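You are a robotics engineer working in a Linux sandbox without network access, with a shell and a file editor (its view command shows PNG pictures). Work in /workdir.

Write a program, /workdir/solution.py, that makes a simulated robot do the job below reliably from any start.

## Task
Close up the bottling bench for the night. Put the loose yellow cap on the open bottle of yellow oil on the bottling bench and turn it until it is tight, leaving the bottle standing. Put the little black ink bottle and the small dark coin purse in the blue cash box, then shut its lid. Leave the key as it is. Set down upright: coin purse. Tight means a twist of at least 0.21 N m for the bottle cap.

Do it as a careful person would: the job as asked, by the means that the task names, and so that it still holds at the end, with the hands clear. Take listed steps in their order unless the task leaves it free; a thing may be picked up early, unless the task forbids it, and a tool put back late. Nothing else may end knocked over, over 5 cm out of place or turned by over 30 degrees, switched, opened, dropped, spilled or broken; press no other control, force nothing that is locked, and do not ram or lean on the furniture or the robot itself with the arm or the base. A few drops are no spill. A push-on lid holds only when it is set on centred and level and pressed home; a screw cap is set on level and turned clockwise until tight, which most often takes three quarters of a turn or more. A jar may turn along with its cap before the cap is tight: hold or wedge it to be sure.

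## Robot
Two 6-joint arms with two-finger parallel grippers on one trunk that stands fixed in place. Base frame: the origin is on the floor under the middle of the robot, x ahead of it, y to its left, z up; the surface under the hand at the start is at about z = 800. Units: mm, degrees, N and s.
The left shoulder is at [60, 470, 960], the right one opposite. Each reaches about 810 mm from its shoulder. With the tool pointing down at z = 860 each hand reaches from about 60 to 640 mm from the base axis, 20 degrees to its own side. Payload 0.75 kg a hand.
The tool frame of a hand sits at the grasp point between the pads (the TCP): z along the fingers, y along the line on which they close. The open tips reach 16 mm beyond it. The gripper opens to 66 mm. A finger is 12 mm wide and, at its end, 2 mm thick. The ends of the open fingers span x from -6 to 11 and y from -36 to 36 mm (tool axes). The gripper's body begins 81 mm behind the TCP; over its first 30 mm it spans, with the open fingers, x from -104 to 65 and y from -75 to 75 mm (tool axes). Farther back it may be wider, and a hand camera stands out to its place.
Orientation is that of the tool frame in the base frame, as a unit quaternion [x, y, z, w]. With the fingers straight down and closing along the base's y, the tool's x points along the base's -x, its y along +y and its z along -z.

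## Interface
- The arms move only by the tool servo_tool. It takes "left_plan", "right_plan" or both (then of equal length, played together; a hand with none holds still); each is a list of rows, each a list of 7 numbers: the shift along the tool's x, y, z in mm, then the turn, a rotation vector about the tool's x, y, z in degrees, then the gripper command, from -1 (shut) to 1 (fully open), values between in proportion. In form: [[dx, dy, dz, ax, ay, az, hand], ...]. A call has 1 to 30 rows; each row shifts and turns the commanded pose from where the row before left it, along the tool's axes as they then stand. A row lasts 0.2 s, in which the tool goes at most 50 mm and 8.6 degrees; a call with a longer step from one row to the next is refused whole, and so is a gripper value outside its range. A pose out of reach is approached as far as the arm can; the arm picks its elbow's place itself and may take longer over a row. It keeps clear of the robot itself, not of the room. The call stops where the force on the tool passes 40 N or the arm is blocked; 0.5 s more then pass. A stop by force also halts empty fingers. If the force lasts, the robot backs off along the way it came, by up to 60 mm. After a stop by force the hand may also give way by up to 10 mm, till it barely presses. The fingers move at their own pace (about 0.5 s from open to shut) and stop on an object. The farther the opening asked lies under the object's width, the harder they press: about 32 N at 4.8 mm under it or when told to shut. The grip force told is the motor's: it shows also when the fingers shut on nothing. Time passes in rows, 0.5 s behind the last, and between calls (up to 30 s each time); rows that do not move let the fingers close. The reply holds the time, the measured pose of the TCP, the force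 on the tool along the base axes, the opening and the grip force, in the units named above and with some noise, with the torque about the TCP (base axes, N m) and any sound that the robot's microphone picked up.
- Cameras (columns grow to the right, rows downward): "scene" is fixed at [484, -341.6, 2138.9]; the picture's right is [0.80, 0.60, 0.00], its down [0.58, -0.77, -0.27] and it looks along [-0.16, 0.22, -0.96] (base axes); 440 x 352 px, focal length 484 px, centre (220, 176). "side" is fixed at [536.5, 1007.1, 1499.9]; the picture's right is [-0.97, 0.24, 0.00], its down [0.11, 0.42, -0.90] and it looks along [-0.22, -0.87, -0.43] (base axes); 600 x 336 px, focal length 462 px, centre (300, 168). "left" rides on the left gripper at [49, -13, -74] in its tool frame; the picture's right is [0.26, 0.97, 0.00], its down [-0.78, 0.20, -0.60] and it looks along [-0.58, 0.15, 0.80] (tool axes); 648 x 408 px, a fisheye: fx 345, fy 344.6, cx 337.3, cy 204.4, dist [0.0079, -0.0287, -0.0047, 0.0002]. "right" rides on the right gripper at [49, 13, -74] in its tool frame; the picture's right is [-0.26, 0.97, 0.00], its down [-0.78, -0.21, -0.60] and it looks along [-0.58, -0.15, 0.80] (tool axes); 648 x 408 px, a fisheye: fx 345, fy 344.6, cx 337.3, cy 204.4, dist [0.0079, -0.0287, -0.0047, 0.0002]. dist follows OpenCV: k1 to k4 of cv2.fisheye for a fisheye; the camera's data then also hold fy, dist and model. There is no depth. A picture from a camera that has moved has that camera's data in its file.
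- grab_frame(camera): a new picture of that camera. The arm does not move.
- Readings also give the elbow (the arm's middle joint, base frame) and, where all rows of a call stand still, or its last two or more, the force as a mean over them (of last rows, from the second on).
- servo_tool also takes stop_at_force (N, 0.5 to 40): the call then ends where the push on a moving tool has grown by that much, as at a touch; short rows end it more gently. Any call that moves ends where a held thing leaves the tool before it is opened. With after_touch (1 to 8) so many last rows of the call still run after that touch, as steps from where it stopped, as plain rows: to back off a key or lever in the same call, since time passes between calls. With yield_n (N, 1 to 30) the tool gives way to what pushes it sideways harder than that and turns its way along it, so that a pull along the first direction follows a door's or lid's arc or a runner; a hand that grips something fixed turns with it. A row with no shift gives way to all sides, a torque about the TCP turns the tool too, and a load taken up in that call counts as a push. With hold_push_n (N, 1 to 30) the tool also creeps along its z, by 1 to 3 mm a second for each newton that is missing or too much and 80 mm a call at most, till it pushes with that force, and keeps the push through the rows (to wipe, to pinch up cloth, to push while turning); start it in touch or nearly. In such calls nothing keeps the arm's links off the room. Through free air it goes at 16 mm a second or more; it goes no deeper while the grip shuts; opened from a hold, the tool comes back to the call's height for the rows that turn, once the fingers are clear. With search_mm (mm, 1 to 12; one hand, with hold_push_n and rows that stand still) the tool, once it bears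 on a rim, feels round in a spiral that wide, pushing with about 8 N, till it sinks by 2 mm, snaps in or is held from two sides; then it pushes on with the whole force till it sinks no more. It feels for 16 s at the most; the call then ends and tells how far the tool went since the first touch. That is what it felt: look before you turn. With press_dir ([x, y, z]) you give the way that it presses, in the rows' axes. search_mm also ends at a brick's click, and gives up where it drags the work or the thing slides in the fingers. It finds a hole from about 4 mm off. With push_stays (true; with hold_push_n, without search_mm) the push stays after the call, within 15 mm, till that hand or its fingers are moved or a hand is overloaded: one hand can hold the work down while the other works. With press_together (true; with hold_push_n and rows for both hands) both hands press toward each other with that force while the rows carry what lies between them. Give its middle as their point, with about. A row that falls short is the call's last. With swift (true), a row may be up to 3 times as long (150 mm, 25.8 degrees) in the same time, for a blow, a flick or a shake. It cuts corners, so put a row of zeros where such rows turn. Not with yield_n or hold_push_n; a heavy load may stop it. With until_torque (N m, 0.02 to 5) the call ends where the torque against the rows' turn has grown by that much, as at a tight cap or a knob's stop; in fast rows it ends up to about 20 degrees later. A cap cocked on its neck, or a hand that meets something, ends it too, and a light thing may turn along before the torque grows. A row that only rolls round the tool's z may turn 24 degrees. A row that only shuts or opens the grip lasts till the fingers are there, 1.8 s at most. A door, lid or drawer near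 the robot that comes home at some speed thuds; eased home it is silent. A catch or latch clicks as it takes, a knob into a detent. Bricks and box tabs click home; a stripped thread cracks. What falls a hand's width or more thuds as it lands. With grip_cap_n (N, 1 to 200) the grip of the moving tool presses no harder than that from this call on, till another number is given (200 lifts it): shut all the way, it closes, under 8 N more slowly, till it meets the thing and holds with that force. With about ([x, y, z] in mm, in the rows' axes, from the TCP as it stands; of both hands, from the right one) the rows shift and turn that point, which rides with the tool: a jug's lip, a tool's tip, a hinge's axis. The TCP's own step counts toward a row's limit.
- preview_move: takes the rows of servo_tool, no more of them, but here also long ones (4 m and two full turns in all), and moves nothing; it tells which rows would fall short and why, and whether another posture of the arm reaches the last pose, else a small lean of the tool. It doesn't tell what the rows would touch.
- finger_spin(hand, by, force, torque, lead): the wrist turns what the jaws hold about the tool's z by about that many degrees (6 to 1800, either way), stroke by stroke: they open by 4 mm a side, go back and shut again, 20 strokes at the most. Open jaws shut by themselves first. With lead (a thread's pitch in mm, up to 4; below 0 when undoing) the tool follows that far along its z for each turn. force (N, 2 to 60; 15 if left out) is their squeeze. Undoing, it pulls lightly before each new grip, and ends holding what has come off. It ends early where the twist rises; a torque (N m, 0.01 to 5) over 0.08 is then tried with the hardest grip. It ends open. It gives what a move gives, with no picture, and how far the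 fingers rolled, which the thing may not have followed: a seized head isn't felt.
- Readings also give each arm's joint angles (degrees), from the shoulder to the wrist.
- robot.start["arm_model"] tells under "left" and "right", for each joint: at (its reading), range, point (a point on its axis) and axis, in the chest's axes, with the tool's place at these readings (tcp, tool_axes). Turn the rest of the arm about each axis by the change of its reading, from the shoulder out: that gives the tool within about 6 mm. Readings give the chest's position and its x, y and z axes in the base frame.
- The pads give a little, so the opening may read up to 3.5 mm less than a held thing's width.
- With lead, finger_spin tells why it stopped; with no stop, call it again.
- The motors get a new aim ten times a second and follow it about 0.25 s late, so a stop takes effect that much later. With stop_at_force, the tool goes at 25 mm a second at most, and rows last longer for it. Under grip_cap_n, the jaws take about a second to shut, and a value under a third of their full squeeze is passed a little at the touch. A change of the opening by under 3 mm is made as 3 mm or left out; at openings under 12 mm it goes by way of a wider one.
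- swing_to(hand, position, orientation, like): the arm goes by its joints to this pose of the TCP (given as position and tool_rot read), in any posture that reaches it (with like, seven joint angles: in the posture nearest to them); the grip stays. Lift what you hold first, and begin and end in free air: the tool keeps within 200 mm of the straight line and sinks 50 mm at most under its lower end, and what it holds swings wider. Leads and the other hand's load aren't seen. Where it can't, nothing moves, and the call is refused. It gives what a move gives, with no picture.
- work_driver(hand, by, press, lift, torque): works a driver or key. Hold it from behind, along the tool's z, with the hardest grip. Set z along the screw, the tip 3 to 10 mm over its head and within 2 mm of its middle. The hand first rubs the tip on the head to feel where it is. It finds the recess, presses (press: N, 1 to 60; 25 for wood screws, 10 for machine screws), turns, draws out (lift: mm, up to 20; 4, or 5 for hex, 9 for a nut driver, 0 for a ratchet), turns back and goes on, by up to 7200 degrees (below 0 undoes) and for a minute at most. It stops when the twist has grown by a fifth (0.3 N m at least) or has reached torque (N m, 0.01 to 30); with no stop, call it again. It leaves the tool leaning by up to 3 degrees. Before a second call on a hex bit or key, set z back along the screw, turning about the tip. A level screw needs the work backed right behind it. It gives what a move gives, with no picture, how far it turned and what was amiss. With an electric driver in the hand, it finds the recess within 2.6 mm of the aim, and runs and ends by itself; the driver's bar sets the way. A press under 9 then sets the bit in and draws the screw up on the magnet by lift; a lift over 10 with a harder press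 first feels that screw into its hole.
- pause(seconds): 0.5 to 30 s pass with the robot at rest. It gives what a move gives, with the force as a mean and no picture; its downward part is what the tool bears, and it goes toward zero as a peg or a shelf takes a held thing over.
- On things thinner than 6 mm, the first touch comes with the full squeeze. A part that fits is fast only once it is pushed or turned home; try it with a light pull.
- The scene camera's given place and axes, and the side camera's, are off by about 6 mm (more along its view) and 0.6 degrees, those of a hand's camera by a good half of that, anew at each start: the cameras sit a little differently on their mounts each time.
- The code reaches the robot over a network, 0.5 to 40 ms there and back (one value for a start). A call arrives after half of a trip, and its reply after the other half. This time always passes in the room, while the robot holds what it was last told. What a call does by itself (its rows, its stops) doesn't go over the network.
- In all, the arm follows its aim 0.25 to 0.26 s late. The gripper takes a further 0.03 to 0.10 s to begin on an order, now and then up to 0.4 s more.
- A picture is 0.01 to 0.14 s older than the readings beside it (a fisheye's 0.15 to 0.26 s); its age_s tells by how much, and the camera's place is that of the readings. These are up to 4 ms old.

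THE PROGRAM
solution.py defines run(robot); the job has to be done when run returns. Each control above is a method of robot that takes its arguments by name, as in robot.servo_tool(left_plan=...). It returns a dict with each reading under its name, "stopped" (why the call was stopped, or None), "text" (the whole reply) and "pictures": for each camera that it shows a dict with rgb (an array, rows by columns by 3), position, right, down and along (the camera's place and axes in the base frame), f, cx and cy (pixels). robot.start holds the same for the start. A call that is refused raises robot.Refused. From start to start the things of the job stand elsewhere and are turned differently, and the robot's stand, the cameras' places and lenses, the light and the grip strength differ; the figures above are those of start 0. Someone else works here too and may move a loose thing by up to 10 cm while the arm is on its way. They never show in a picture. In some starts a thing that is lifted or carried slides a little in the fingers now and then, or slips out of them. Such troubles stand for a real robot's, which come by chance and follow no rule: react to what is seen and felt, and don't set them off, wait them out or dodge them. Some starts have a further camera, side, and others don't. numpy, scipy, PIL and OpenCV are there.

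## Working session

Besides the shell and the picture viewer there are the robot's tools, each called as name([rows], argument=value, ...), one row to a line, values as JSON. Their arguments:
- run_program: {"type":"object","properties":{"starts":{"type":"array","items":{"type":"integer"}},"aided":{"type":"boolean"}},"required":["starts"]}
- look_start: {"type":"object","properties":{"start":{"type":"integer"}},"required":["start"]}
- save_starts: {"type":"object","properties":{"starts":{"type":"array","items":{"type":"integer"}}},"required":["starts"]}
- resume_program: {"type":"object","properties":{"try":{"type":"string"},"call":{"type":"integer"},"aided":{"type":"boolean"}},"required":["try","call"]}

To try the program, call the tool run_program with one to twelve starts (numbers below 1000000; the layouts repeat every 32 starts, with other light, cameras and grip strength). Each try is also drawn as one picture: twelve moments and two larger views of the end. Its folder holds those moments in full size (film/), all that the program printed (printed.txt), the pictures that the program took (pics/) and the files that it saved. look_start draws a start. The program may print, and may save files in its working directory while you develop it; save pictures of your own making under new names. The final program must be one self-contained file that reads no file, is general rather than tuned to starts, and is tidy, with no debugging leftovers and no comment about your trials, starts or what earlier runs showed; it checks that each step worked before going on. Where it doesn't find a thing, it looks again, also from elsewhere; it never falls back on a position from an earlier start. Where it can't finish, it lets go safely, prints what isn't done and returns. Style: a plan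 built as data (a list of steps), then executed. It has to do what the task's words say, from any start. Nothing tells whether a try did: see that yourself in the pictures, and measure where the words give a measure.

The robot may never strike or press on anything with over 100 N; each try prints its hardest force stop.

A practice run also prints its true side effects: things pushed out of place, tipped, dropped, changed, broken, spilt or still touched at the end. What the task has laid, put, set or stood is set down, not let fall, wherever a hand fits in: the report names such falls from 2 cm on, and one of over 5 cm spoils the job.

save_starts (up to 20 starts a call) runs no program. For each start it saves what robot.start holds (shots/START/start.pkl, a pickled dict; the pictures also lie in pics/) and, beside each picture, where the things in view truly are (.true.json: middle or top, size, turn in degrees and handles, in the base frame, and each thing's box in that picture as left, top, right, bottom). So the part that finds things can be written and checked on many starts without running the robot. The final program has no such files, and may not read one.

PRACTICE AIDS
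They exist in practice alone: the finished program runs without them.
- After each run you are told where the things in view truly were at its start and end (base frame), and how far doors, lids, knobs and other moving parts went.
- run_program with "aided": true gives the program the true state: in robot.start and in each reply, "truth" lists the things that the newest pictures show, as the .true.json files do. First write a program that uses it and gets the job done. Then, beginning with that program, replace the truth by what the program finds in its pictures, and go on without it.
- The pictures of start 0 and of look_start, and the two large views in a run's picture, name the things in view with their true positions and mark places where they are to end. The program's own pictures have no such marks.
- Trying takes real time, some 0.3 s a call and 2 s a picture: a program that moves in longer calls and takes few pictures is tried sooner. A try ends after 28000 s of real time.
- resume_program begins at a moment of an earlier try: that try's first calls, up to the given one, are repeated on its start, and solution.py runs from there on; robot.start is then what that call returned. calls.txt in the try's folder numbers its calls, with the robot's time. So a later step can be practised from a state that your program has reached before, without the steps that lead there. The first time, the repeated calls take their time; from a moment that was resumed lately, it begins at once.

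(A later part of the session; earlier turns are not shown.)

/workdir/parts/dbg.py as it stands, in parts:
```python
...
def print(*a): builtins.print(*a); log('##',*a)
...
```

run_program(starts=[429072,208268,928022,673511,869224])

```text
start 429072: the program ran to its end; ended at 602 s after 414 calls; force stops 0; side effects: none; picture: runs/052_start429072/film.png
truly, at the start (base frame, mm): oil bottle middle [401.0, -274.0, 912.0], turned 48.0 degrees; coin purse middle [323.0, 93.0, 832.0], turned -83.0 degrees; cash box top [460.0, -30.0, 804.0], turned -90.0 degrees; ink bottle middle [500.0, 180.0, 824.0], turned -90.0 degrees; cash box lid middle [547.0, -30.0, 945.0], turned to 76.0 degrees (shut 0.0, open 105.0); cash box key middle [371.0, -34.0, 830.0], turned to 90.0 degrees (shut 0.0, open 90.0); lid middle [500.0, 180.0, 845.0], turned -90.0 degrees; cash box middle [460.0, -30.0, 829.0], turned -90.0 degrees; bottle cap middle [420.0, -350.0, 807.0], turned -90.0 degrees
truly, at the end (base frame, mm): oil bottle middle [396.0, -275.0, 912.0], turned 29.0 degrees; coin purse middle [468.0, 10.0, 836.0], turned -4.0 degrees; cash box top [462.0, -29.0, 804.0], turned -90.0 degrees; ink bottle middle [461.0, -67.0, 828.0], turned 42.0 degrees; cash box lid middle [461.0, -29.0, 877.0], turned to -0.0 degrees (shut 0.0, open 105.0); bottle cap middle [396.0, -275.0, 1020.0], turned 100.0 degrees; bottle cap middle [640.0, 370.0, 1020.0], turned 30.0 degrees
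truly, parts that move: cash box lid turns from 0 (shut) to 105 (open) degrees: 76 at the start, -0 to 76 on the way, -0 at the end; cash box key turns from 0 (shut) to 90 (open) degrees: 90 at the start, 90 to 90 on the way, 90 at the end; ink pad lid turns from 0 (shut) to 150 (open) degrees: -0 at the start, -0 to -0 on the way, -0 at the end; plus key slides from 0 (shut) to 2 (open) mm: -0 at the start, -0 to -0 on the way, -0 at the end; minus key slides from 0 (shut) to 2 (open) mm: -0 at the start, -0 to -0 on the way, -0 at the end; equals key slides from 0 (shut) to 2 (open) mm: -0 at the start, -0 to -0 on the way, -0 at the end; kitchen scale tare button slides from 0 (shut) to 2 (open) mm: -0 at the start, -0 to -0 on the way, -0 at the end; clear key slides from 0 (shut) to 2 (open) mm: -0 at the start, -0 to -0 on the way, -0 at the end
The cap is tight, at 0.26 N m.
The bench is closed up.

start 208268: the program ran to its end; ended at 668 s after 462 calls; force stops 0; side effects: none; picture: runs/052_start208268/film.png
truly, at the start (base frame, mm): oil bottle middle [457.0, -222.0, 912.0], turned 32.0 degrees; coin purse middle [381.0, 195.0, 832.0], turned 63.0 degrees; cash box top [421.0, -17.0, 804.0], turned 85.0 degrees; ink bottle middle [500.0, 180.0, 824.0], turned -90.0 degrees; cash box lid middle [335.0, -9.0, 945.0], turned to 76.0 degrees (shut 0.0, open 105.0); cash box middle [420.0, -17.0, 829.0], turned 85.0 degrees; lid middle [500.0, 180.0, 845.0], turned -90.0 degrees; cash box key middle [510.0, -21.0, 830.0], turned to 90.0 degrees (shut 0.0, open 90.0); bottle cap middle [420.0, -350.0, 807.0], turned -90.0 degrees; clear key middle [592.0, 16.0, 817.0], slid to -0.0 (shut 0.0, open 2.0); 0 key middle [591.0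, -8.0, 817.0], slid to -0.0 (shut 0.0, open 2.0); kitchen scale tare button middle [601.0, 112.0, 819.0], slid to -0.0 (shut 0.0, open 2.0)
truly, at the end (base frame, mm): oil bottle middle [455.0, -224.0, 912.0], turned 4.0 degrees; coin purse middle [427.0, 34.0, 836.0], turned 72.0 degrees; cash box top [422.0, -18.0, 804.0], turned 84.0 degrees; ink bottle middle [410.0, -29.0, 828.0], turned -41.0 degrees; cash box lid middle [423.0, -18.0, 877.0], turned to -0.0 degrees (shut 0.0, open 105.0); bottle cap middle [455.0, -224.0, 1020.0], turned 145.0 degrees; bottle cap middle [640.0, 370.0, 1020.0], turned 30.0 degrees
truly, parts that move: cash box lid turns from 0 (shut) to 105 (open) degrees: 76 at the start, -0 to 105 on the way, -0 at the end; cash box key turns from 0 (shut) to 90 (open) degrees: 90 at the start, 90 to 90 on the way, 90 at the end; clear key slides from 0 (shut) to 2 (open) mm: -0 at the start, -0 to -0 on the way, -0 at the end; 0 key slides from 0 (shut) to 2 (open) mm: -0 at the start, -0 to -0 on the way, -0 at the end; kitchen scale tare button slides from 0 (shut) to 2 (open) mm: -0 at the start, -0 to -0 on the way, -0 at the end; ink pad lid turns from 0 (shut) to 150 (open) degrees: -0 at the start, -0 to -0 on the way, -0 at the end; plus key slides from 0 (shut) to 2 (open) mm: -0 at the start, -0 to -0 on the way, -0 at the end; minus key slides from 0 (shut) to 2 (open) mm: -0 at the start, -0 to -0 on the way, -0 at the end
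The cap is tight, at 0.25 N m.
The bench is closed up.

start 928022: the program ran to its end; ended at 651 s after 456 calls; force stops 0; side effects: none; picture: runs/052_start928022/film.png
truly, at the start (base frame, mm): oil bottle middle [487.0, -299.0, 912.0], turned -88.0 degrees; coin purse middle [451.0, 293.0, 832.0], turned 8.0 degrees; cash box top [356.0, 18.0, 804.0], turned 46.0 degrees; ink bottle middle [450.0, 230.0, 824.0], turned -90.0 degrees; cash box lid middle [294.0, 78.0, 945.0], turned to 76.0 degrees (shut 0.0, open 105.0); cash box middle [356.0, 18.0, 829.0], turned 46.0 degrees; bottle cap middle [370.0, -300.0, 807.0], turned -90.0 degrees; cash box key middle [423.0, -40.0, 830.0], turned to 90.0 degrees (shut 0.0, open 90.0); lid middle [450.0, 230.0, 845.0], turned -90.0 degrees; clear key middle [542.0, 66.0, 817.0], slid to -0.0 (shut 0.0, open 2.0); 0 key middle [542.0, 42.0, 817.0], slid to -0.0 (shut 0.0, open 2.0); equals key middle [542.0, 18.0, 817.0], slid to -0.0 (shut 0.0, open 2.0); kitchen scale tare button middle [551.0, 162.0, 819.0], slid to -0.0 (shut 0.0, open 2.0); plus key middle [542.0, -6.0, 817.0], slid to -0.0 (shut 0.0, open 2.0); 1 key middle [565.0, 66.0, 817.0], slid to -0.0 (shut 0.0, open 2.0); index card middle [570.0, -130.0, 800.0], turned -81.0 degrees
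truly, at the end (base frame, mm): oil bottle middle [485.0, -303.0, 912.0], turned -106.0 degrees; coin purse middle [388.0, 48.0, 836.0], turned 76.0 degrees; cash box top [354.0, 19.0, 804.0], turned 45.0 degrees; ink bottle middle [292.0, -20.0, 828.0], turned 30.0 degrees; cash box lid middle [355.0, 18.0, 877.0], turned to -0.0 degrees (shut 0.0, open 105.0); bottle cap middle [485.0, -303.0, 1020.0], turned 131.0 degrees; bottle cap middle [590.0, 420.0, 1020.0], turned 30.0 degrees; empty bottle middle [590.0, 420.0, 912.0], turned 30.0 degrees
truly, parts that move: cash box lid turns from 0 (shut) to 105 (open) degrees: 76 at the start, -0 to 105 on the way, -0 at the end; cash box key turns from 0 (shut) to 90 (open) degrees: 90 at the start, 90 to 90 on the way, 90 at the end; clear key slides from 0 (shut) to 2 (open) mm: -0 at the start, -0 to -0 on the way, -0 at the end; 0 key slides from 0 (shut) to 2 (open) mm: -0 at the start, -0 to -0 on the way, -0 at the end; equals key slides from 0 (shut) to 2 (open) mm: -0 at the start, -0 to -0 on the way, -0 at the end; kitchen scale tare button slides from 0 (shut) to 2 (open) mm: -0 at the start, -0 to -0 on the way, -0 at the end; plus key slides from 0 (shut) to 2 (open) mm: -0 at the start, -0 to -0 on the way, -0 at the end; 1 key slides from 0 (shut) to 2 (open) mm: -0 at the start, -0 to -0 on the way, -0 at the end
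The cap is tight, at 0.27 N m.
The bench is closed up.

start 673511: the program ran to its end; ended at 899 s after 629 calls; force stops 1, the hardest at 40 N; side effects: none; picture: runs/052_start673511/film.png
truly, at the start (base frame, mm): oil bottle middle [499.0, -218.0, 912.0], turned 98.0 degrees; coin purse middle [367.0, 262.0, 832.0], turned -45.0 degrees; cash box top [412.0, -23.0, 804.0], turned 78.0 degrees; ink bottle middle [500.0, 230.0, 824.0], turned -90.0 degrees; cash box lid middle [327.0, -5.0, 945.0], turned to 76.0 degrees (shut 0.0, open 105.0); cash box middle [412.0, -23.0, 829.0], turned 78.0 degrees; lid middle [500.0, 230.0, 845.0], turned -90.0 degrees; cash box key middle [500.0, -37.0, 830.0], turned to 90.0 degrees (shut 0.0, open 90.0); bottle cap middle [420.0, -300.0, 807.0], turned -90.0 degrees; clear key middle [592.0, 66.0, 817.0], slid to -0.0 (shut 0.0, open 2.0)
truly, at the end (base frame, mm): oil bottle middle [500.0, -218.0, 912.0], turned 17.0 degrees; coin purse middle [414.0, 40.0, 836.0], turned -72.0 degrees; cash box top [412.0, -23.0, 804.0], turned 78.0 degrees; ink bottle middle [412.0, -33.0, 828.0], turned -54.0 degrees; cash box lid middle [413.0, -24.0, 877.0], turned to -0.0 degrees (shut 0.0, open 105.0); bottle cap middle [500.0, -218.0, 1020.0], turned -136.0 degrees; bottle cap middle [640.0, 420.0, 1020.0], turned 30.0 degrees
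truly, parts that move: cash box lid turns from 0 (shut) to 105 (open) degrees: 76 at the start, -0 to 105 on the way, -0 at the end; cash box key turns from 0 (shut) to 90 (open) degrees: 90 at the start, 90 to 90 on the way, 90 at the end; clear key slides from 0 (shut) to 2 (open) mm: -0 at the start, -0 to -0 on the way, -0 at the end; ink pad lid turns from 0 (shut) to 150 (open) degrees: -0 at the start, -0 to -0 on the way, -0 at the end; kitchen scale tare button slides from 0 (shut) to 2 (open) mm: -0 at the start, -0 to -0 on the way, -0 at the end; 1 key slides from 0 (shut) to 2 (open) mm: -0 at the start, -0 to -0 on the way, -0 at the end; 0 key slides from 0 (shut) to 2 (open) mm: -0 at the start, -0 to -0 on the way, -0 at the end; 4 key slides from 0 (shut) to 2 (open) mm: -0 at the start, -0 to -0 on the way, -0 at the end
The cap is tight, at 0.26 N m.
The bench is closed up.

start 869224: the program ran to its end; ended at 743 s after 509 calls; force stops 0; side effects: none; picture: runs/052_start869224/film.png
truly, at the start (base frame, mm): oil bottle middle [344.0, -317.0, 912.0], turned 52.0 degrees; coin purse middle [478.0, 302.0, 832.0], turned -151.0 degrees; cash box top [389.0, 49.0, 804.0], turned 10.0 degrees; ink bottle middle [500.0, 230.0, 824.0], turned -90.0 degrees; cash box lid middle [375.0, 134.0, 945.0], turned to 76.0 degrees (shut 0.0, open 105.0); cash box key middle [408.0, -38.0, 830.0], turned to 90.0 degrees (shut 0.0, open 90.0); cash box middle [389.0, 49.0, 829.0], turned 10.0 degrees; bottle cap middle [420.0, -300.0, 807.0], turned -90.0 degrees; lid middle [500.0, 230.0, 845.0], turned -90.0 degrees; plus key middle [592.0, -6.0, 817.0], slid to -0.0 (shut 0.0, open 2.0); index card middle [620.0, -130.0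, 800.0], turned -81.0 degrees; clear key middle [592.0, 66.0, 817.0], slid to -0.0 (shut 0.0, open 2.0)
truly, at the end (base frame, mm): oil bottle middle [343.0, -319.0, 912.0], turned 44.0 degrees; coin purse middle [336.0, 24.0, 836.0], turned -163.0 degrees; ink bottle middle [416.0, 45.0, 828.0], turned -9.0 degrees; cash box lid middle [389.0, 48.0, 877.0], turned to -0.0 degrees (shut 0.0, open 105.0); bottle cap middle [343.0, -319.0, 1020.0], turned 152.0 degrees; bottle cap middle [640.0, 420.0, 1020.0], turned 30.0 degrees
truly, parts that move: cash box lid turns from 0 (shut) to 105 (open) degrees: 76 at the start, -0 to 105 on the way, -0 at the end; cash box key turns from 0 (shut) to 90 (open) degrees: 90 at the start, 90 to 90 on the way, 90 at the end; plus key slides from 0 (shut) to 2 (open) mm: -0 at the start, -0 to -0 on the way, -0 at the end; clear key slides from 0 (shut) to 2 (open) mm: -0 at the start, -0 to -0 on the way, -0 at the end; ink pad lid turns from 0 (shut) to 150 (open) degrees: -0 at the start, -0 to -0 on the way, -0 at the end; kitchen scale tare button slides from 0 (shut) to 2 (open) mm: -0 at the start, -0 to -0 on the way, -0 at the end; 1 key slides from 0 (shut) to 2 (open) mm: -0 at the start, -0 to -0 on the way, -0 at the end; 0 key slides from 0 (shut) to 2 (open) mm: -0 at the start, -0 to -0 on the way, -0 at the end
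The cap is tight, at 0.26 N m.
The bench is closed up.
```

View /workdir/runs/052_start673511/film.png

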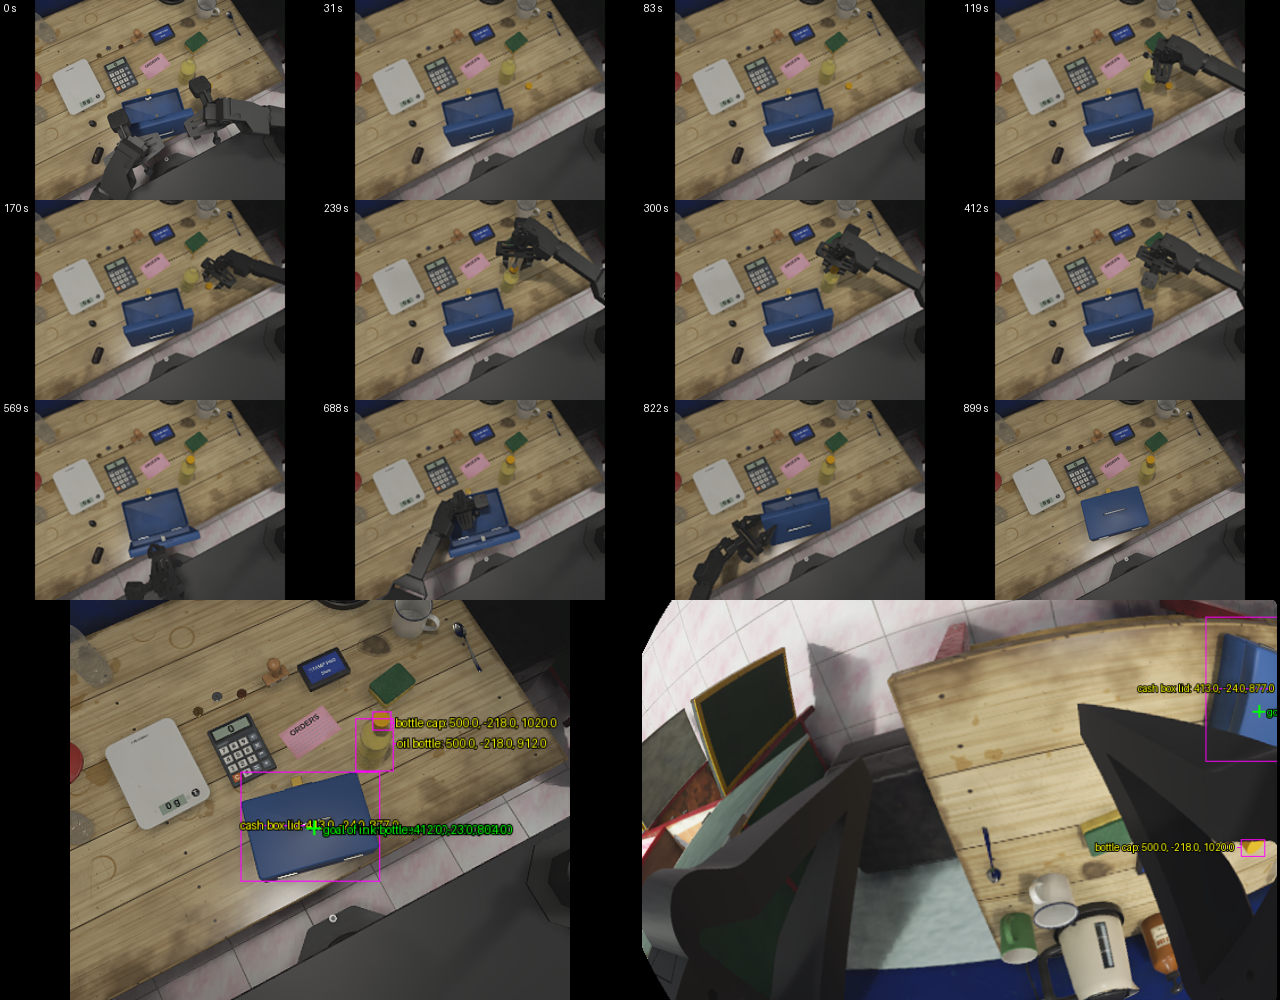

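```bash
cd /workdir && ls runs/052_start673511/film | tail -6; head -c 600 runs/052_start673511/calls.txt; echo; for d in runs/048_* runs/050_* runs/052_*; do echo $d $(grep -ci "thud\|crack" $d/calls.txt) $(diff -B $d/solution.py solution.py | wc -l); done; ls runs/052_start673511/pics | tail -5
```

```text
06_300s.png
07_412s.png
08_569s.png
09_688s.png
10_822s.png
11_899s.png
1 3.8 s servo_tool
2 7.8 s servo_tool
3 7.8 s grab_frame
4 8.8 s servo_tool
5 10.6 s servo_tool
6 10.6 s grab_frame
7 13.4 s servo_tool
8 13.4 s grab_frame
9 16.0 s servo_tool
10 16.0 s grab_frame
11 19.0 s servo_tool
12 19.0 s grab_frame
13 21.0 s servo_tool
14 21.0 s grab_frame
15 23.8 s servo_tool
16 23.8 s grab_frame
17 25.8 s servo_tool
18 25.8 s grab_frame
19 28.2 s servo_tool
20 28.2 s grab_frame
21 30.8 s servo_tool
22 38.5 s servo_tool
23 40.2 s servo_tool
24 40.3 s grab_frame
25 42.6 s servo_tool
26 42.7 s grab_frame
27 44.9 s servo_tool
28 44.9 s grab_frame
29 47.9 s servo_tool
30 4
runs/048_start1002 0 0
runs/048_start2005 0 0
runs/048_start3020 0 0
runs/048_start4007 0 0
runs/048_start5026 0 0
runs/050_start174826 0 0
runs/050_start327537 0 0
runs/050_start395098 0 0
runs/050_start499181 0 0
runs/050_start552459 0 0
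runs/052_start208268 0 0
runs/052_start429072 0 0
runs/052_start673511 0 0
runs/052_start869224 0 0
runs/052_start928022 0 0
676_right.png
679_left.json
679_left.png
681_scene.json
681_scene.png
```

run_program(starts=[872344,179075,798204,794707,64870,306841])

```text
start 872344: the program ran to its end; ended at 749 s after 510 calls; force stops 1, the hardest at 40 N; side effects: none; picture: runs/053_start872344/film.png
truly, at the start (base frame, mm): oil bottle middle [493.0, -267.0, 912.0], turned 28.0 degrees; coin purse middle [466.0, 314.0, 832.0], turned 54.0 degrees; cash box top [435.0, -12.0, 804.0], turned 108.0 degrees; ink bottle middle [500.0, 230.0, 824.0], turned -90.0 degrees; cash box lid middle [353.0, -39.0, 945.0], turned to 76.0 degrees (shut 0.0, open 105.0); cash box middle [435.0, -12.0, 829.0], turned 108.0 degrees; cash box key middle [518.0, 20.0, 830.0], turned to 90.0 degrees (shut 0.0, open 90.0); lid middle [500.0, 230.0, 845.0], turned -90.0 degrees; clear key middle [592.0, 66.0, 817.0], slid to -0.0 (shut 0.0, open 2.0); 0 key middle [592.0, 42.0, 817.0], slid to -0.0 (shut 0.0, open 2.0); equals key middle [592.0, 18.0, 817.0], slid to -0.0 (shut 0.0, open 2.0)
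truly, at the end (base frame, mm): oil bottle middle [492.0, -271.0, 912.0], turned -20.0 degrees; coin purse middle [418.0, 45.0, 836.0], turned -92.0 degrees; cash box top [435.0, -12.0, 804.0], turned 109.0 degrees; ink bottle middle [448.0, -36.0, 828.0], turned -14.0 degrees; cash box lid middle [436.0, -11.0, 877.0], turned to -0.0 degrees (shut 0.0, open 105.0); bottle cap middle [492.0, -271.0, 1020.0], turned -1.0 degrees; bottle cap middle [640.0, 420.0, 1020.0], turned 30.0 degrees
truly, parts that move: cash box lid turns from 0 (shut) to 105 (open) degrees: 76 at the start, -0 to 105 on the way, -0 at the end; cash box key turns from 0 (shut) to 90 (open) degrees: 90 at the start, 90 to 90 on the way, 90 at the end; clear key slides from 0 (shut) to 2 (open) mm: -0 at the start, -0 to -0 on the way, -0 at the end; 0 key slides from 0 (shut) to 2 (open) mm: -0 at the start, -0 to -0 on the way, -0 at the end; equals key slides from 0 (shut) to 2 (open) mm: -0 at the start, -0 to -0 on the way, -0 at the end; ink pad lid turns from 0 (shut) to 150 (open) degrees: -0 at the start, -0 to -0 on the way, -0 at the end; plus key slides from 0 (shut) to 2 (open) mm: -0 at the start, -0 to -0 on the way, -0 at the end; kitchen scale tare button slides from 0 (shut) to 2 (open) mm: -0 at the start, -0 to -0 on the way, -0 at the end
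The cap is tight, at 0.24 N m.
The bench is closed up.

start 179075: the program ran to its end; ended at 690 s after 457 calls; force stops 0; side effects: none; picture: runs/053_start179075/film.png
truly, at the start (base frame, mm): oil bottle middle [362.0, -218.0, 912.0], turned -14.0 degrees; coin purse middle [337.0, 247.0, 832.0], turned -158.0 degrees; cash box top [418.0, -45.0, 804.0], turned -8.0 degrees; ink bottle middle [500.0, 180.0, 824.0], turned -90.0 degrees; cash box lid middle [429.0, 41.0, 945.0], turned to 76.0 degrees (shut 0.0, open 105.0); cash box key middle [410.0, -133.0, 830.0], turned to 90.0 degrees (shut 0.0, open 90.0); cash box middle [418.0, -45.0, 829.0], turned -8.0 degrees; lid middle [500.0, 180.0, 845.0], turned -90.0 degrees; bottle cap middle [420.0, -350.0, 807.0], turned -90.0 degrees; kitchen scale tare button middle [601.0, 112.0, 819.0], slid to -0.0 (shut 0.0, open 2.0); clear key middle [592.0, 16.0, 817.0], slid to -0.0 (shut 0.0, open 2.0)
truly, at the end (base frame, mm): oil bottle middle [361.0, -221.0, 912.0], turned -34.0 degrees; cash box top [418.0, -45.0, 804.0], turned -8.0 degrees; ink bottle middle [432.0, -40.0, 828.0], turned 25.0 degrees; cash box lid middle [418.0, -46.0, 877.0], turned to -0.0 degrees (shut 0.0, open 105.0); bottle cap middle [361.0, -221.0, 1020.0], turned 141.0 degrees; bottle cap middle [640.0, 370.0, 1020.0], turned 30.0 degrees
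truly, parts that move: cash box lid turns from 0 (shut) to 105 (open) degrees: 76 at the start, -0 to 105 on the way, -0 at the end; cash box key turns from 0 (shut) to 90 (open) degrees: 90 at the start, 90 to 90 on the way, 90 at the end; kitchen scale tare button slides from 0 (shut) to 2 (open) mm: -0 at the start, -0 to -0 on the way, -0 at the end; clear key slides from 0 (shut) to 2 (open) mm: -0 at the start, -0 to -0 on the way, -0 at the end; ink pad lid turns from 0 (shut) to 150 (open) degrees: -0 at the start, -0 to -0 on the way, -0 at the end; plus key slides from 0 (shut) to 2 (open) mm: -0 at the start, -0 to -0 on the way, -0 at the end; minus key slides from 0 (shut) to 2 (open) mm: -0 at the start, -0 to -0 on the way, -0 at the end; equals key slides from 0 (shut) to 2 (open) mm: -0 at the start, -0 to -0 on the way, -0 at the end
The cap is tight, at 0.25 N m.
The bench is closed up.

start 798204: the program ran to its end; ended at 747 s after 535 calls; force stops 1, the hardest at 40 N; side effects: none; picture: runs/053_start798204/film.png
truly, at the start (base frame, mm): oil bottle middle [507.0, -162.0, 912.0], turned 61.0 degrees; coin purse middle [386.0, 227.0, 832.0], turned -166.0 degrees; cash box top [405.0, 45.0, 804.0], turned -84.0 degrees; ink bottle middle [500.0, 280.0, 824.0], turned -90.0 degrees; cash box lid middle [491.0, 54.0, 945.0], turned to 76.0 degrees (shut 0.0, open 105.0); cash box key middle [317.0, 32.0, 830.0], turned to 90.0 degrees (shut 0.0, open 90.0); lid middle [500.0, 280.0, 845.0], turned -90.0 degrees; cash box middle [405.0, 45.0, 829.0], turned -84.0 degrees; bottle cap middle [420.0, -250.0, 807.0], turned -90.0 degrees; kitchen scale tare button middle [601.0, 212.0, 819.0], slid to -0.0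 (shut 0.0, open 2.0); clear key middle [592.0, 116.0, 817.0], slid to -0.0 (shut 0.0, open 2.0); 0 key middle [592.0, 92.0, 817.0], slid to -0.0 (shut 0.0, open 2.0); equals key middle [592.0, 68.0, 817.0], slid to -0.0 (shut 0.0, open 2.0); 1 key middle [615.0, 116.0, 817.0], slid to -0.0 (shut 0.0, open 2.0)
truly, at the end (base frame, mm): oil bottle middle [507.0, -166.0, 912.0], turned 40.0 degrees; coin purse middle [377.0, 103.0, 836.0], turned 177.0 degrees; cash box top [405.0, 45.0, 804.0], turned -84.0 degrees; ink bottle middle [395.0, 4.0, 828.0], turned 79.0 degrees; cash box lid middle [404.0, 45.0, 877.0], turned to -0.0 degrees (shut 0.0, open 105.0); bottle cap middle [640.0, 470.0, 1020.0], turned 30.0 degrees; bottle cap middle [507.0, -166.0, 1020.0], turned 136.0 degrees
truly, parts that move: cash box lid turns from 0 (shut) to 105 (open) degrees: 76 at the start, -0 to 76 on the way, -0 at the end; cash box key turns from 0 (shut) to 90 (open) degrees: 90 at the start, 90 to 90 on the way, 90 at the end; kitchen scale tare button slides from 0 (shut) to 2 (open) mm: -0 at the start, -0 to -0 on the way, -0 at the end; clear key slides from 0 (shut) to 2 (open) mm: -0 at the start, -0 to -0 on the way, -0 at the end; 0 key slides from 0 (shut) to 2 (open) mm: -0 at the start, -0 to -0 on the way, -0 at the end; equals key slides from 0 (shut) to 2 (open) mm: -0 at the start, -0 to -0 on the way, -0 at the end; 1 key slides from 0 (shut) to 2 (open) mm: -0 at the start, -0 to -0 on the way, -0 at the end; ink pad lid turns from 0 (shut) to 150 (open) degrees: -0 at the start, -0 to -0 on the way, -0 at the end
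The cap is tight, at 0.28 N m.
The bench is closed up.

start 794707: the program ran to its end; ended at 757 s after 519 calls; force stops 0; side effects: none; picture: runs/053_start794707/film.png
truly, at the start (base frame, mm): oil bottle middle [459.0, -197.0, 912.0], turned 82.0 degrees; coin purse middle [509.0, 327.0, 832.0], turned 8.0 degrees; cash box top [462.0, -15.0, 804.0], turned -10.0 degrees; ink bottle middle [550.0, 230.0, 824.0], turned -90.0 degrees; cash box lid middle [477.0, 70.0, 945.0], turned to 76.0 degrees (shut 0.0, open 105.0); cash box key middle [451.0, -103.0, 830.0], turned to 90.0 degrees (shut 0.0, open 90.0); cash box middle [462.0, -15.0, 829.0], turned -10.0 degrees; lid middle [550.0, 230.0, 845.0], turned -90.0 degrees; bottle cap middle [470.0, -300.0, 807.0], turned -90.0 degrees
truly, at the end (base frame, mm): oil bottle middle [458.0, -203.0, 912.0], turned 24.0 degrees; coin purse middle [400.0, 5.0, 836.0], turned -32.0 degrees; cash box top [462.0, -15.0, 804.0], turned -10.0 degrees; ink bottle middle [472.0, -24.0, 828.0], turned -96.0 degrees; cash box lid middle [462.0, -17.0, 877.0], turned to -0.0 degrees (shut 0.0, open 105.0); bottle cap middle [458.0, -203.0, 1020.0], turned -147.0 degrees
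truly, parts that move: cash box lid turns from 0 (shut) to 105 (open) degrees: 76 at the start, -0 to 105 on the way, -0 at the end; cash box key turns from 0 (shut) to 90 (open) degrees: 90 at the start, 90 to 90 on the way, 90 at the end; ink pad lid turns from 0 (shut) to 150 (open) degrees: -0 at the start, -0 to -0 on the way, -0 at the end; kitchen scale tare button slides from 0 (shut) to 2 (open) mm: -0 at the start, -0 to -0 on the way, -0 at the end; clear key slides from 0 (shut) to 2 (open) mm: -0 at the start, -0 to -0 on the way, -0 at the end; 1 key slides from 0 (shut) to 2 (open) mm: -0 at the start, -0 to -0 on the way, -0 at the end; 0 key slides from 0 (shut) to 2 (open) mm: -0 at the start, -0 to -0 on the way, -0 at the end; plus key slides from 0 (shut) to 2 (open) mm: -0 at the start, -0 to -0 on the way, -0 at the end
The cap is tight, at 0.24 N m.
The bench is closed up.

start 64870: the program ran to its end; ended at 634 s after 393 calls; force stops 0; side effects: none; picture: runs/053_start64870/film.png
truly, at the start (base frame, mm): oil bottle middle [389.0, -364.0, 912.0], turned 81.0 degrees; coin purse middle [373.0, 120.0, 832.0], turned 7.0 degrees; cash box top [444.0, -43.0, 804.0], turned -91.0 degrees; ink bottle middle [550.0, 180.0, 824.0], turned -90.0 degrees; cash box lid middle [531.0, -44.0, 945.0], turned to 76.0 degrees (shut 0.0, open 105.0); cash box key middle [355.0, -46.0, 830.0], turned to 90.0 degrees (shut 0.0, open 90.0); cash box middle [444.0, -43.0, 829.0], turned -91.0 degrees; bottle cap middle [470.0, -350.0, 807.0], turned -90.0 degrees; lid middle [550.0, 180.0, 845.0], turned -90.0 degrees
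truly, at the end (base frame, mm): oil bottle middle [390.0, -364.0, 912.0], turned 72.0 degrees; coin purse middle [415.0, 20.0, 836.0], turned 153.0 degrees; cash box top [444.0, -43.0, 804.0], turned -91.0 degrees; ink bottle middle [432.0, -37.0, 828.0], turned -43.0 degrees; cash box lid middle [443.0, -43.0, 877.0], turned to -0.0 degrees (shut 0.0, open 105.0); bottle cap middle [390.0, -364.0, 1020.0], turned 151.0 degrees
truly, parts that move: cash box lid turns from 0 (shut) to 105 (open) degrees: 76 at the start, -0 to 76 on the way, -0 at the end; cash box key turns from 0 (shut) to 90 (open) degrees: 90 at the start, 90 to 90 on the way, 90 at the end; plus key slides from 0 (shut) to 2 (open) mm: -0 at the start, -0 to -0 on the way, -0 at the end; ink pad lid turns from 0 (shut) to 150 (open) degrees: -0 at the start, -0 to -0 on the way, -0 at the end; minus key slides from 0 (shut) to 2 (open) mm: -0 at the start, -0 to -0 on the way, -0 at the end; equals key slides from 0 (shut) to 2 (open) mm: -0 at the start, -0 to -0 on the way, -0 at the end; kitchen scale tare button slides from 0 (shut) to 2 (open) mm: -0 at the start, -0 to -0 on the way, -0 at the end; times key slides from 0 (shut) to 2 (open) mm: -0 at the start, -0 to -0 on the way, -0 at the end
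The cap is tight, at 0.27 N m.
The bench is closed up.

start 306841: the program ran to its end; ended at 681 s after 454 calls; force stops 0; side effects: none; picture: runs/053_start306841/film.png
truly, at the start (base frame, mm): oil bottle middle [493.0, -281.0, 912.0], turned -106.0 degrees; coin purse middle [483.0, 383.0, 832.0], turned 98.0 degrees; cash box top [428.0, 54.0, 804.0], turned 105.0 degrees; ink bottle middle [500.0, 280.0, 824.0], turned -90.0 degrees; cash box lid middle [344.0, 32.0, 945.0], turned to 76.0 degrees (shut 0.0, open 105.0); cash box middle [428.0, 54.0, 829.0], turned 105.0 degrees; bottle cap middle [420.0, -250.0, 807.0], turned -90.0 degrees; cash box key middle [513.0, 80.0, 830.0], turned to 90.0 degrees (shut 0.0, open 90.0); lid middle [500.0, 280.0, 845.0], turned -90.0 degrees
truly, at the end (base frame, mm): oil bottle middle [492.0, -284.0, 912.0], turned -118.0 degrees; coin purse middle [428.0, 55.0, 836.0], turned -46.0 degrees; cash box top [428.0, 54.0, 804.0], turned 105.0 degrees; ink bottle middle [418.0, 122.0, 828.0], turned 80.0 degrees; cash box lid middle [429.0, 54.0, 877.0], turned to -0.0 degrees (shut 0.0, open 105.0); bottle cap middle [492.0, -284.0, 1020.0], turned 16.0 degrees; bottle cap middle [640.0, 470.0, 1020.0], turned 30.0 degrees
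truly, parts that move: cash box lid turns from 0 (shut) to 105 (open) degrees: 76 at the start, -0 to 105 on the way, -0 at the end; cash box key turns from 0 (shut) to 90 (open) degrees: 90 at the start, 90 to 90 on the way, 90 at the end; ink pad lid turns from 0 (shut) to 150 (open) degrees: -0 at the start, -0 to -0 on the way, -0 at the end; kitchen scale tare button slides from 0 (shut) to 2 (open) mm: -0 at the start, -0 to -0 on the way, -0 at the end; clear key slides from 0 (shut) to 2 (open) mm: -0 at the start, -0 to -0 on the way, -0 at the end; 0 key slides from 0 (shut) to 2 (open) mm: -0 at the start, -0 to -0 on the way, -0 at the end; 1 key slides from 0 (shut) to 2 (open) mm: -0 at the start, -0 to -0 on the way, -0 at the end; equals key slides from 0 (shut) to 2 (open) mm: -0 at the start, -0 to -0 on the way, -0 at the end
The cap is tight, at 0.27 N m.
The bench is closed up.
```

```bash
cd /workdir && python3 - <<'E'
import glob,cv2,numpy as np
fs=sorted(glob.glob('runs/053_start179075/pics/*.png'))[-6:]+sorted(glob.glob('runs/053_start179075/film/*.png'))[-3:]
print(fs)
ims=[]
for f in fs:
    im=cv2.resize(cv2.imread(f),(480,320)); im=np.uint8(255*(im/255)**0.7); cv2.putText(im,f.split('/')[-1],(5,18),0,0.6,(0,255,255),2); ims.append(im)
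cv2.imwrite('v/chk179075.png',np.vstack([np.hstack(ims[k:k+3]) for k in (0,3,6)]))
E
```

```text
['runs/053_start179075/pics/379_left.png', 'runs/053_start179075/pics/385_left.png', 'runs/053_start179075/pics/416_left.png', 'runs/053_start179075/pics/498_right.png', 'runs/053_start179075/pics/501_left.png', 'runs/053_start179075/pics/503_scene.png', 'runs/053_start179075/film/09_490s.png', 'runs/053_start179075/film/10_678s.png', 'runs/053_start179075/film/11_690s.png']
```

View /workdir/v/chk179075.png

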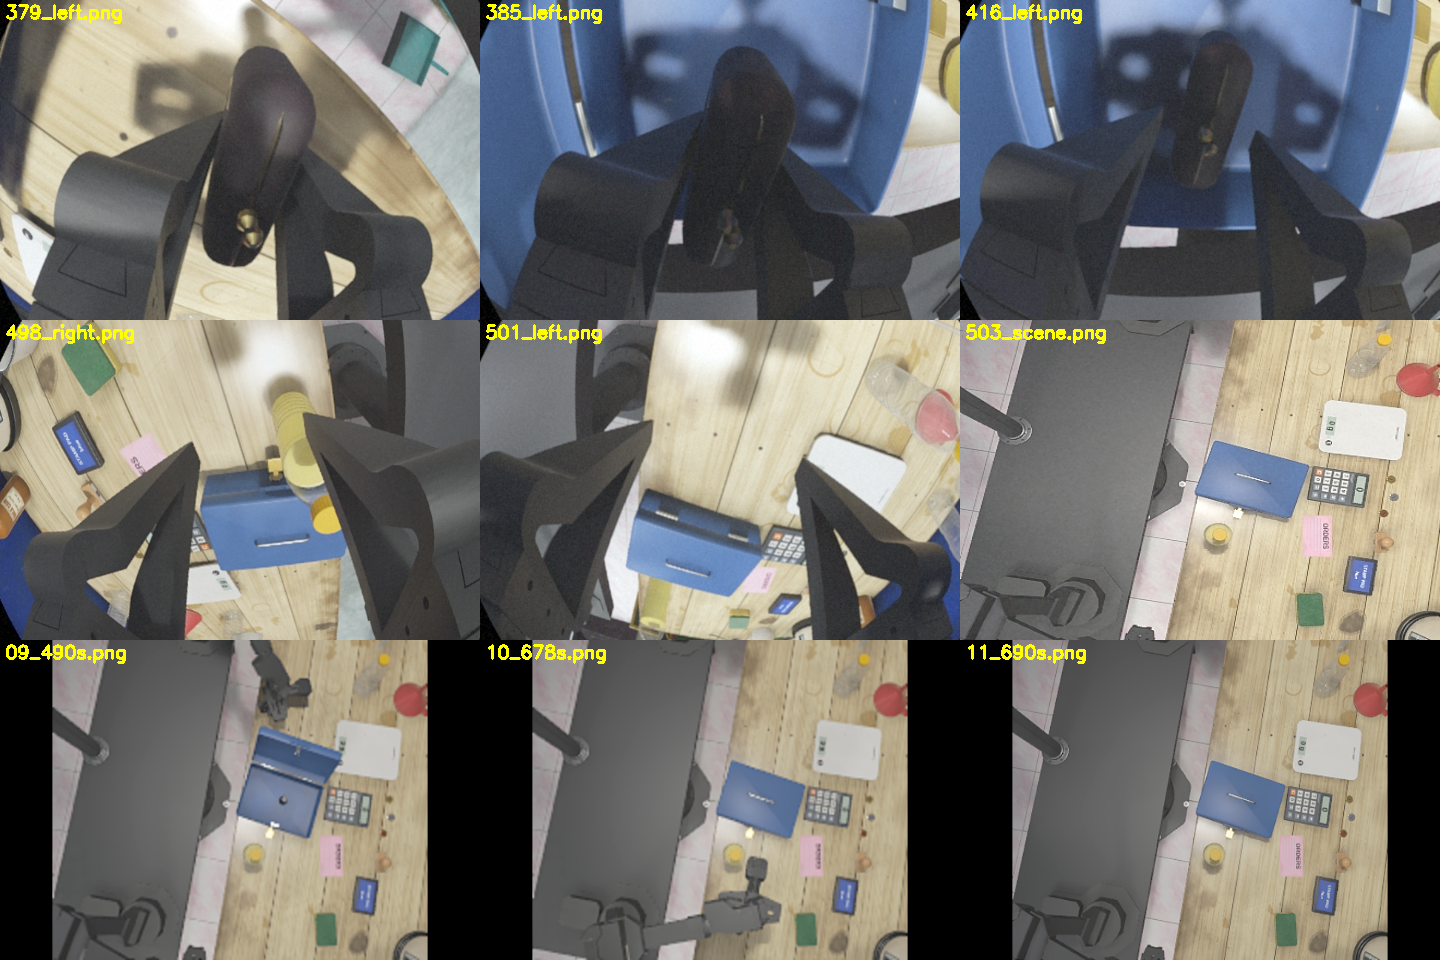

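run_program(starts=[463572,591357,330615,895177,225694])

```text
start 463572: the program ran to its end; ended at 918 s after 624 calls; force stops 2, the hardest at 40 N; side effects: none; picture: runs/054_start463572/film.png
truly, at the start (base frame, mm): oil bottle middle [534.0, -247.0, 912.0], turned -69.0 degrees; coin purse middle [495.0, 342.0, 832.0], turned -50.0 degrees; cash box top [457.0, 20.0, 804.0], turned 87.0 degrees; ink bottle middle [500.0, 280.0, 824.0], turned -90.0 degrees; cash box lid middle [371.0, 25.0, 945.0], turned to 76.0 degrees (shut 0.0, open 105.0); cash box middle [457.0, 20.0, 829.0], turned 87.0 degrees; lid middle [500.0, 280.0, 845.0], turned -90.0 degrees; cash box key middle [546.0, 19.0, 830.0], turned to 90.0 degrees (shut 0.0, open 90.0); left bay door middle [410.0, -1002.0, 910.0], turned to 168.0 degrees (shut 0.0, open 172.0)
truly, at the end (base frame, mm): oil bottle middle [535.0, -249.0, 912.0], turned -111.0 degrees; coin purse middle [468.0, 75.0, 836.0], turned -70.0 degrees; ink bottle middle [457.0, -3.0, 828.0], turned 99.0 degrees; cash box lid middle [459.0, 19.0, 877.0], turned to -0.0 degrees (shut 0.0, open 105.0); bottle cap middle [535.0, -249.0, 1020.0], turned -16.0 degrees; bottle cap middle [640.0, 470.0, 1020.0], turned 30.0 degrees
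truly, parts that move: cash box lid turns from 0 (shut) to 105 (open) degrees: 76 at the start, -0 to 105 on the way, -0 at the end; cash box key turns from 0 (shut) to 90 (open) degrees: 90 at the start, 90 to 90 on the way, 90 at the end; left bay door turns from 0 (shut) to 172 (open) degrees: 168 at the start, 168 to 168 on the way, 168 at the end; ink pad lid turns from 0 (shut) to 150 (open) degrees: -0 at the start, -0 to -0 on the way, -0 at the end; kitchen scale tare button slides from 0 (shut) to 2 (open) mm: -0 at the start, -0 to -0 on the way, -0 at the end; clear key slides from 0 (shut) to 2 (open) mm: -0 at the start, -0 to -0 on the way, -0 at the end; 0 key slides from 0 (shut) to 2 (open) mm: -0 at the start, -0 to -0 on the way, -0 at the end; 1 key slides from 0 (shut) to 2 (open) mm: -0 at the start, -0 to -0 on the way, -0 at the end
The cap is tight, at 0.27 N m.
The bench is closed up.

start 591357: the program ran to its end; ended at 833 s after 582 calls; force stops 0; side effects: none; picture: runs/054_start591357/film.png
truly, at the start (base frame, mm): oil bottle middle [551.0, -181.0, 912.0], turned -29.0 degrees; coin purse middle [337.0, 252.0, 832.0], turned 141.0 degrees; cash box top [446.0, 14.0, 804.0], turned -98.0 degrees; ink bottle middle [500.0, 280.0, 824.0], turned -90.0 degrees; cash box lid middle [532.0, 1.0, 945.0], turned to 76.0 degrees (shut 0.0, open 105.0); cash box key middle [358.0, 23.0, 830.0], turned to 90.0 degrees (shut 0.0, open 90.0); cash box middle [446.0, 14.0, 829.0], turned -98.0 degrees; lid middle [500.0, 280.0, 845.0], turned -90.0 degrees; left bay door middle [409.0, -1002.0, 910.0], turned to 168.0 degrees (shut 0.0, open 172.0)
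truly, at the end (base frame, mm): oil bottle middle [554.0, -181.0, 912.0], turned -36.0 degrees; coin purse middle [434.0, 65.0, 836.0], turned -4.0 degrees; cash box top [446.0, 14.0, 804.0], turned -98.0 degrees; ink bottle middle [439.0, -25.0, 828.0], turned -180.0 degrees; cash box lid middle [445.0, 14.0, 877.0], turned to -0.0 degrees (shut 0.0, open 105.0); bottle cap middle [640.0, 470.0, 1020.0], turned 30.0 degrees
truly, parts that move: cash box lid turns from 0 (shut) to 105 (open) degrees: 76 at the start, -0 to 76 on the way, -0 at the end; cash box key turns from 0 (shut) to 90 (open) degrees: 90 at the start, 90 to 90 on the way, 90 at the end; left bay door turns from 0 (shut) to 172 (open) degrees: 168 at the start, 168 to 168 on the way, 168 at the end; ink pad lid turns from 0 (shut) to 150 (open) degrees: -0 at the start, -0 to -0 on the way, -0 at the end; clear key slides from 0 (shut) to 2 (open) mm: -0 at the start, -0 to -0 on the way, -0 at the end; 0 key slides from 0 (shut) to 2 (open) mm: -0 at the start, -0 to -0 on the way, -0 at the end; 1 key slides from 0 (shut) to 2 (open) mm: -0 at the start, -0 to -0 on the way, -0 at the end; equals key slides from 0 (shut) to 2 (open) mm: -0 at the start, -0 to -0 on the way, -0 at the end
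The cap is tight, at 0.25 N m.
The bench is closed up.

start 330615: the program ran to its end; ended at 742 s after 519 calls; force stops 0; side effects: none; picture: runs/054_start330615/film.png
truly, at the start (base frame, mm): oil bottle middle [492.0, -294.0, 912.0], turned -26.0 degrees; coin purse middle [325.0, 342.0, 832.0], turned 177.0 degrees; cash box top [395.0, 34.0, 804.0], turned -124.0 degrees; ink bottle middle [500.0, 280.0, 824.0], turned -90.0 degrees; cash box lid middle [467.0, -15.0, 945.0], turned to 76.0 degrees (shut 0.0, open 105.0); cash box key middle [319.0, 80.0, 830.0], turned to 90.0 degrees (shut 0.0, open 90.0); cash box middle [395.0, 34.0, 829.0], turned -124.0 degrees; lid middle [500.0, 280.0, 845.0], turned -90.0 degrees; clear key middle [592.0, 116.0, 817.0], slid to -0.0 (shut 0.0, open 2.0); kitchen scale tare button middle [601.0, 212.0, 819.0], slid to -0.0 (shut 0.0, open 2.0); 0 key middle [592.0, 92.0, 817.0], slid to -0.0 (shut 0.0, open 2.0); equals key middle [592.0, 68.0, 817.0], slid to -0.0 (shut 0.0, open 2.0); plus key middle [592.0, 44.0, 817.0], slid to -0.0 (shut 0.0, open 2.0); 1 key middle [615.0, 116.0, 817.0], slid to -0.0 (shut 0.0, open 2.0); left bay door middle [410.0, -1002.0, 910.0], turned to 168.0 degrees (shut 0.0, open 172.0); 2 key middle [615.0, 92.0, 817.0], slid to -0.0 (shut 0.0, open 2.0)
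truly, at the end (base frame, mm): oil bottle middle [492.0, -300.0, 912.0], turned -43.0 degrees; coin purse middle [347.0, 6.0, 836.0], turned 141.0 degrees; ink bottle middle [401.0, 81.0, 828.0], turned 152.0 degrees; cash box lid middle [394.0, 35.0, 877.0], turned to -0.0 degrees (shut 0.0, open 105.0); bottle cap middle [492.0, -300.0, 1020.0], turned -101.0 degrees; bottle cap middle [640.0, 470.0, 1020.0], turned 30.0 degrees
truly, parts that move: cash box lid turns from 0 (shut) to 105 (open) degrees: 76 at the start, -0 to 76 on the way, -0 at the end; cash box key turns from 0 (shut) to 90 (open) degrees: 90 at the start, 90 to 90 on the way, 90 at the end; clear key slides from 0 (shut) to 2 (open) mm: -0 at the start, -0 to -0 on the way, -0 at the end; kitchen scale tare button slides from 0 (shut) to 2 (open) mm: -0 at the start, -0 to -0 on the way, -0 at the end; 0 key slides from 0 (shut) to 2 (open) mm: -0 at the start, -0 to -0 on the way, -0 at the end; equals key slides from 0 (shut) to 2 (open) mm: -0 at the start, -0 to -0 on the way, -0 at the end; plus key slides from 0 (shut) to 2 (open) mm: -0 at the start, -0 to -0 on the way, -0 at the end; 1 key slides from 0 (shut) to 2 (open) mm: -0 at the start, -0 to -0 on the way, -0 at the end
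The cap is tight, at 0.24 N m.
Trying to stow the purse: the left arm has no clear way.
The bench is closed up.

start 895177: the program ran to its end; ended at 683 s after 450 calls; force stops 0; side effects: none; picture: runs/054_start895177/film.png
truly, at the start (base frame, mm): oil bottle middle [380.0, -243.0, 912.0], turned -117.0 degrees; coin purse middle [488.0, 334.0, 832.0], turned -44.0 degrees; cash box top [489.0, 81.0, 804.0], turned 81.0 degrees; ink bottle middle [550.0, 280.0, 824.0], turned -90.0 degrees; cash box lid middle [404.0, 95.0, 945.0], turned to 76.0 degrees (shut 0.0, open 105.0); cash box middle [489.0, 81.0, 829.0], turned 81.0 degrees; bottle cap middle [470.0, -250.0, 807.0], turned -90.0 degrees; lid middle [550.0, 280.0, 845.0], turned -90.0 degrees; cash box key middle [577.0, 71.0, 830.0], turned to 90.0 degrees (shut 0.0, open 90.0)
truly, at the end (base frame, mm): oil bottle middle [382.0, -244.0, 912.0], turned -135.0 degrees; coin purse middle [501.0, 144.0, 836.0], turned -91.0 degrees; cash box top [489.0, 81.0, 804.0], turned 81.0 degrees; ink bottle middle [457.0, 94.0, 828.0], turned 155.0 degrees; cash box lid middle [490.0, 81.0, 877.0], turned to -0.0 degrees (shut 0.0, open 105.0); bottle cap middle [382.0, -244.0, 1020.0], turned 151.0 degrees
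truly, parts that move: cash box lid turns from 0 (shut) to 105 (open) degrees: 76 at the start, -0 to 105 on the way, -0 at the end; cash box key turns from 0 (shut) to 90 (open) degrees: 90 at the start, 90 to 90 on the way, 90 at the end; kitchen scale tare button slides from 0 (shut) to 2 (open) mm: -0 at the start, -0 to -0 on the way, -0 at the end; clear key slides from 0 (shut) to 2 (open) mm: -0 at the start, -0 to -0 on the way, -0 at the end; 1 key slides from 0 (shut) to 2 (open) mm: -0 at the start, -0 to -0 on the way, -0 at the end; 0 key slides from 0 (shut) to 2 (open) mm: -0 at the start, -0 to -0 on the way, -0 at the end; 4 key slides from 0 (shut) to 2 (open) mm: -0 at the start, -0 to -0 on the way, -0 at the end; ink pad lid turns from 0 (shut) to 150 (open) degrees: -0 at the start, -0 to -0 on the way, -0 at the end
The cap is tight, at 0.27 N m.
The bench is closed up.

start 225694: the program ran to its end; ended at 762 s after 495 calls; force stops 0; side effects: none; picture: runs/054_start225694/film.png
truly, at the start (base frame, mm): oil bottle middle [411.0, -251.0, 912.0], turned 9.0 degrees; coin purse middle [299.0, 93.0, 832.0], turned 175.0 degrees; cash box top [369.0, -91.0, 804.0], turned -12.0 degrees; ink bottle middle [450.0, 180.0, 824.0], turned -90.0 degrees; cash box lid middle [386.0, -6.0, 945.0], turned to 76.0 degrees (shut 0.0, open 105.0); cash box key middle [355.0, -179.0, 830.0], turned to 90.0 degrees (shut 0.0, open 90.0); bottle cap middle [370.0, -350.0, 807.0], turned -90.0 degrees; bottle cap middle [590.0, 370.0, 1020.0], turned 30.0 degrees; cash box middle [369.0, -91.0, 829.0], turned -12.0 degrees; empty bottle middle [590.0, 370.0, 912.0], turned 30.0 degrees; measuring jug middle [600.0, 580.0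, 872.0], turned -70.0 degrees; sponge middle [580.0, -400.0, 816.0]; index card middle [570.0, -180.0, 800.0], turned -81.0 degrees
truly, at the end (base frame, mm): oil bottle middle [411.0, -255.0, 912.0], turned -11.0 degrees; coin purse middle [313.0, -71.0, 836.0], turned -21.0 degrees; cash box top [369.0, -91.0, 804.0], turned -12.0 degrees; cash box lid middle [369.0, -92.0, 877.0], turned to -0.0 degrees (shut 0.0, open 105.0); bottle cap middle [411.0, -255.0, 1020.0], turned 139.0 degrees; bottle cap middle [590.0, 370.0, 1020.0], turned 30.0 degrees; empty bottle middle [590.0, 370.0, 912.0], turned 30.0 degrees
truly, parts that move: cash box lid turns from 0 (shut) to 105 (open) degrees: 76 at the start, -0 to 105 on the way, -0 at the end; cash box key turns from 0 (shut) to 90 (open) degrees: 90 at the start, 90 to 90 on the way, 90 at the end; plus key slides from 0 (shut) to 2 (open) mm: -0 at the start, -0 to -0 on the way, -0 at the end; minus key slides from 0 (shut) to 2 (open) mm: -0 at the start, -0 to -0 on the way, -0 at the end; equals key slides from 0 (shut) to 2 (open) mm: -0 at the start, -0 to -0 on the way, -0 at the end; ink pad lid turns from 0 (shut) to 150 (open) degrees: -0 at the start, -0 to -0 on the way, -0 at the end; times key slides from 0 (shut) to 2 (open) mm: -0 at the start, -0 to -0 on the way, -0 at the end; 0 key slides from 0 (shut) to 2 (open) mm: -0 at the start, -0 to -0 on the way, -0 at the end
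The cap is tight, at 0.28 N m.
The bench is closed up.
```

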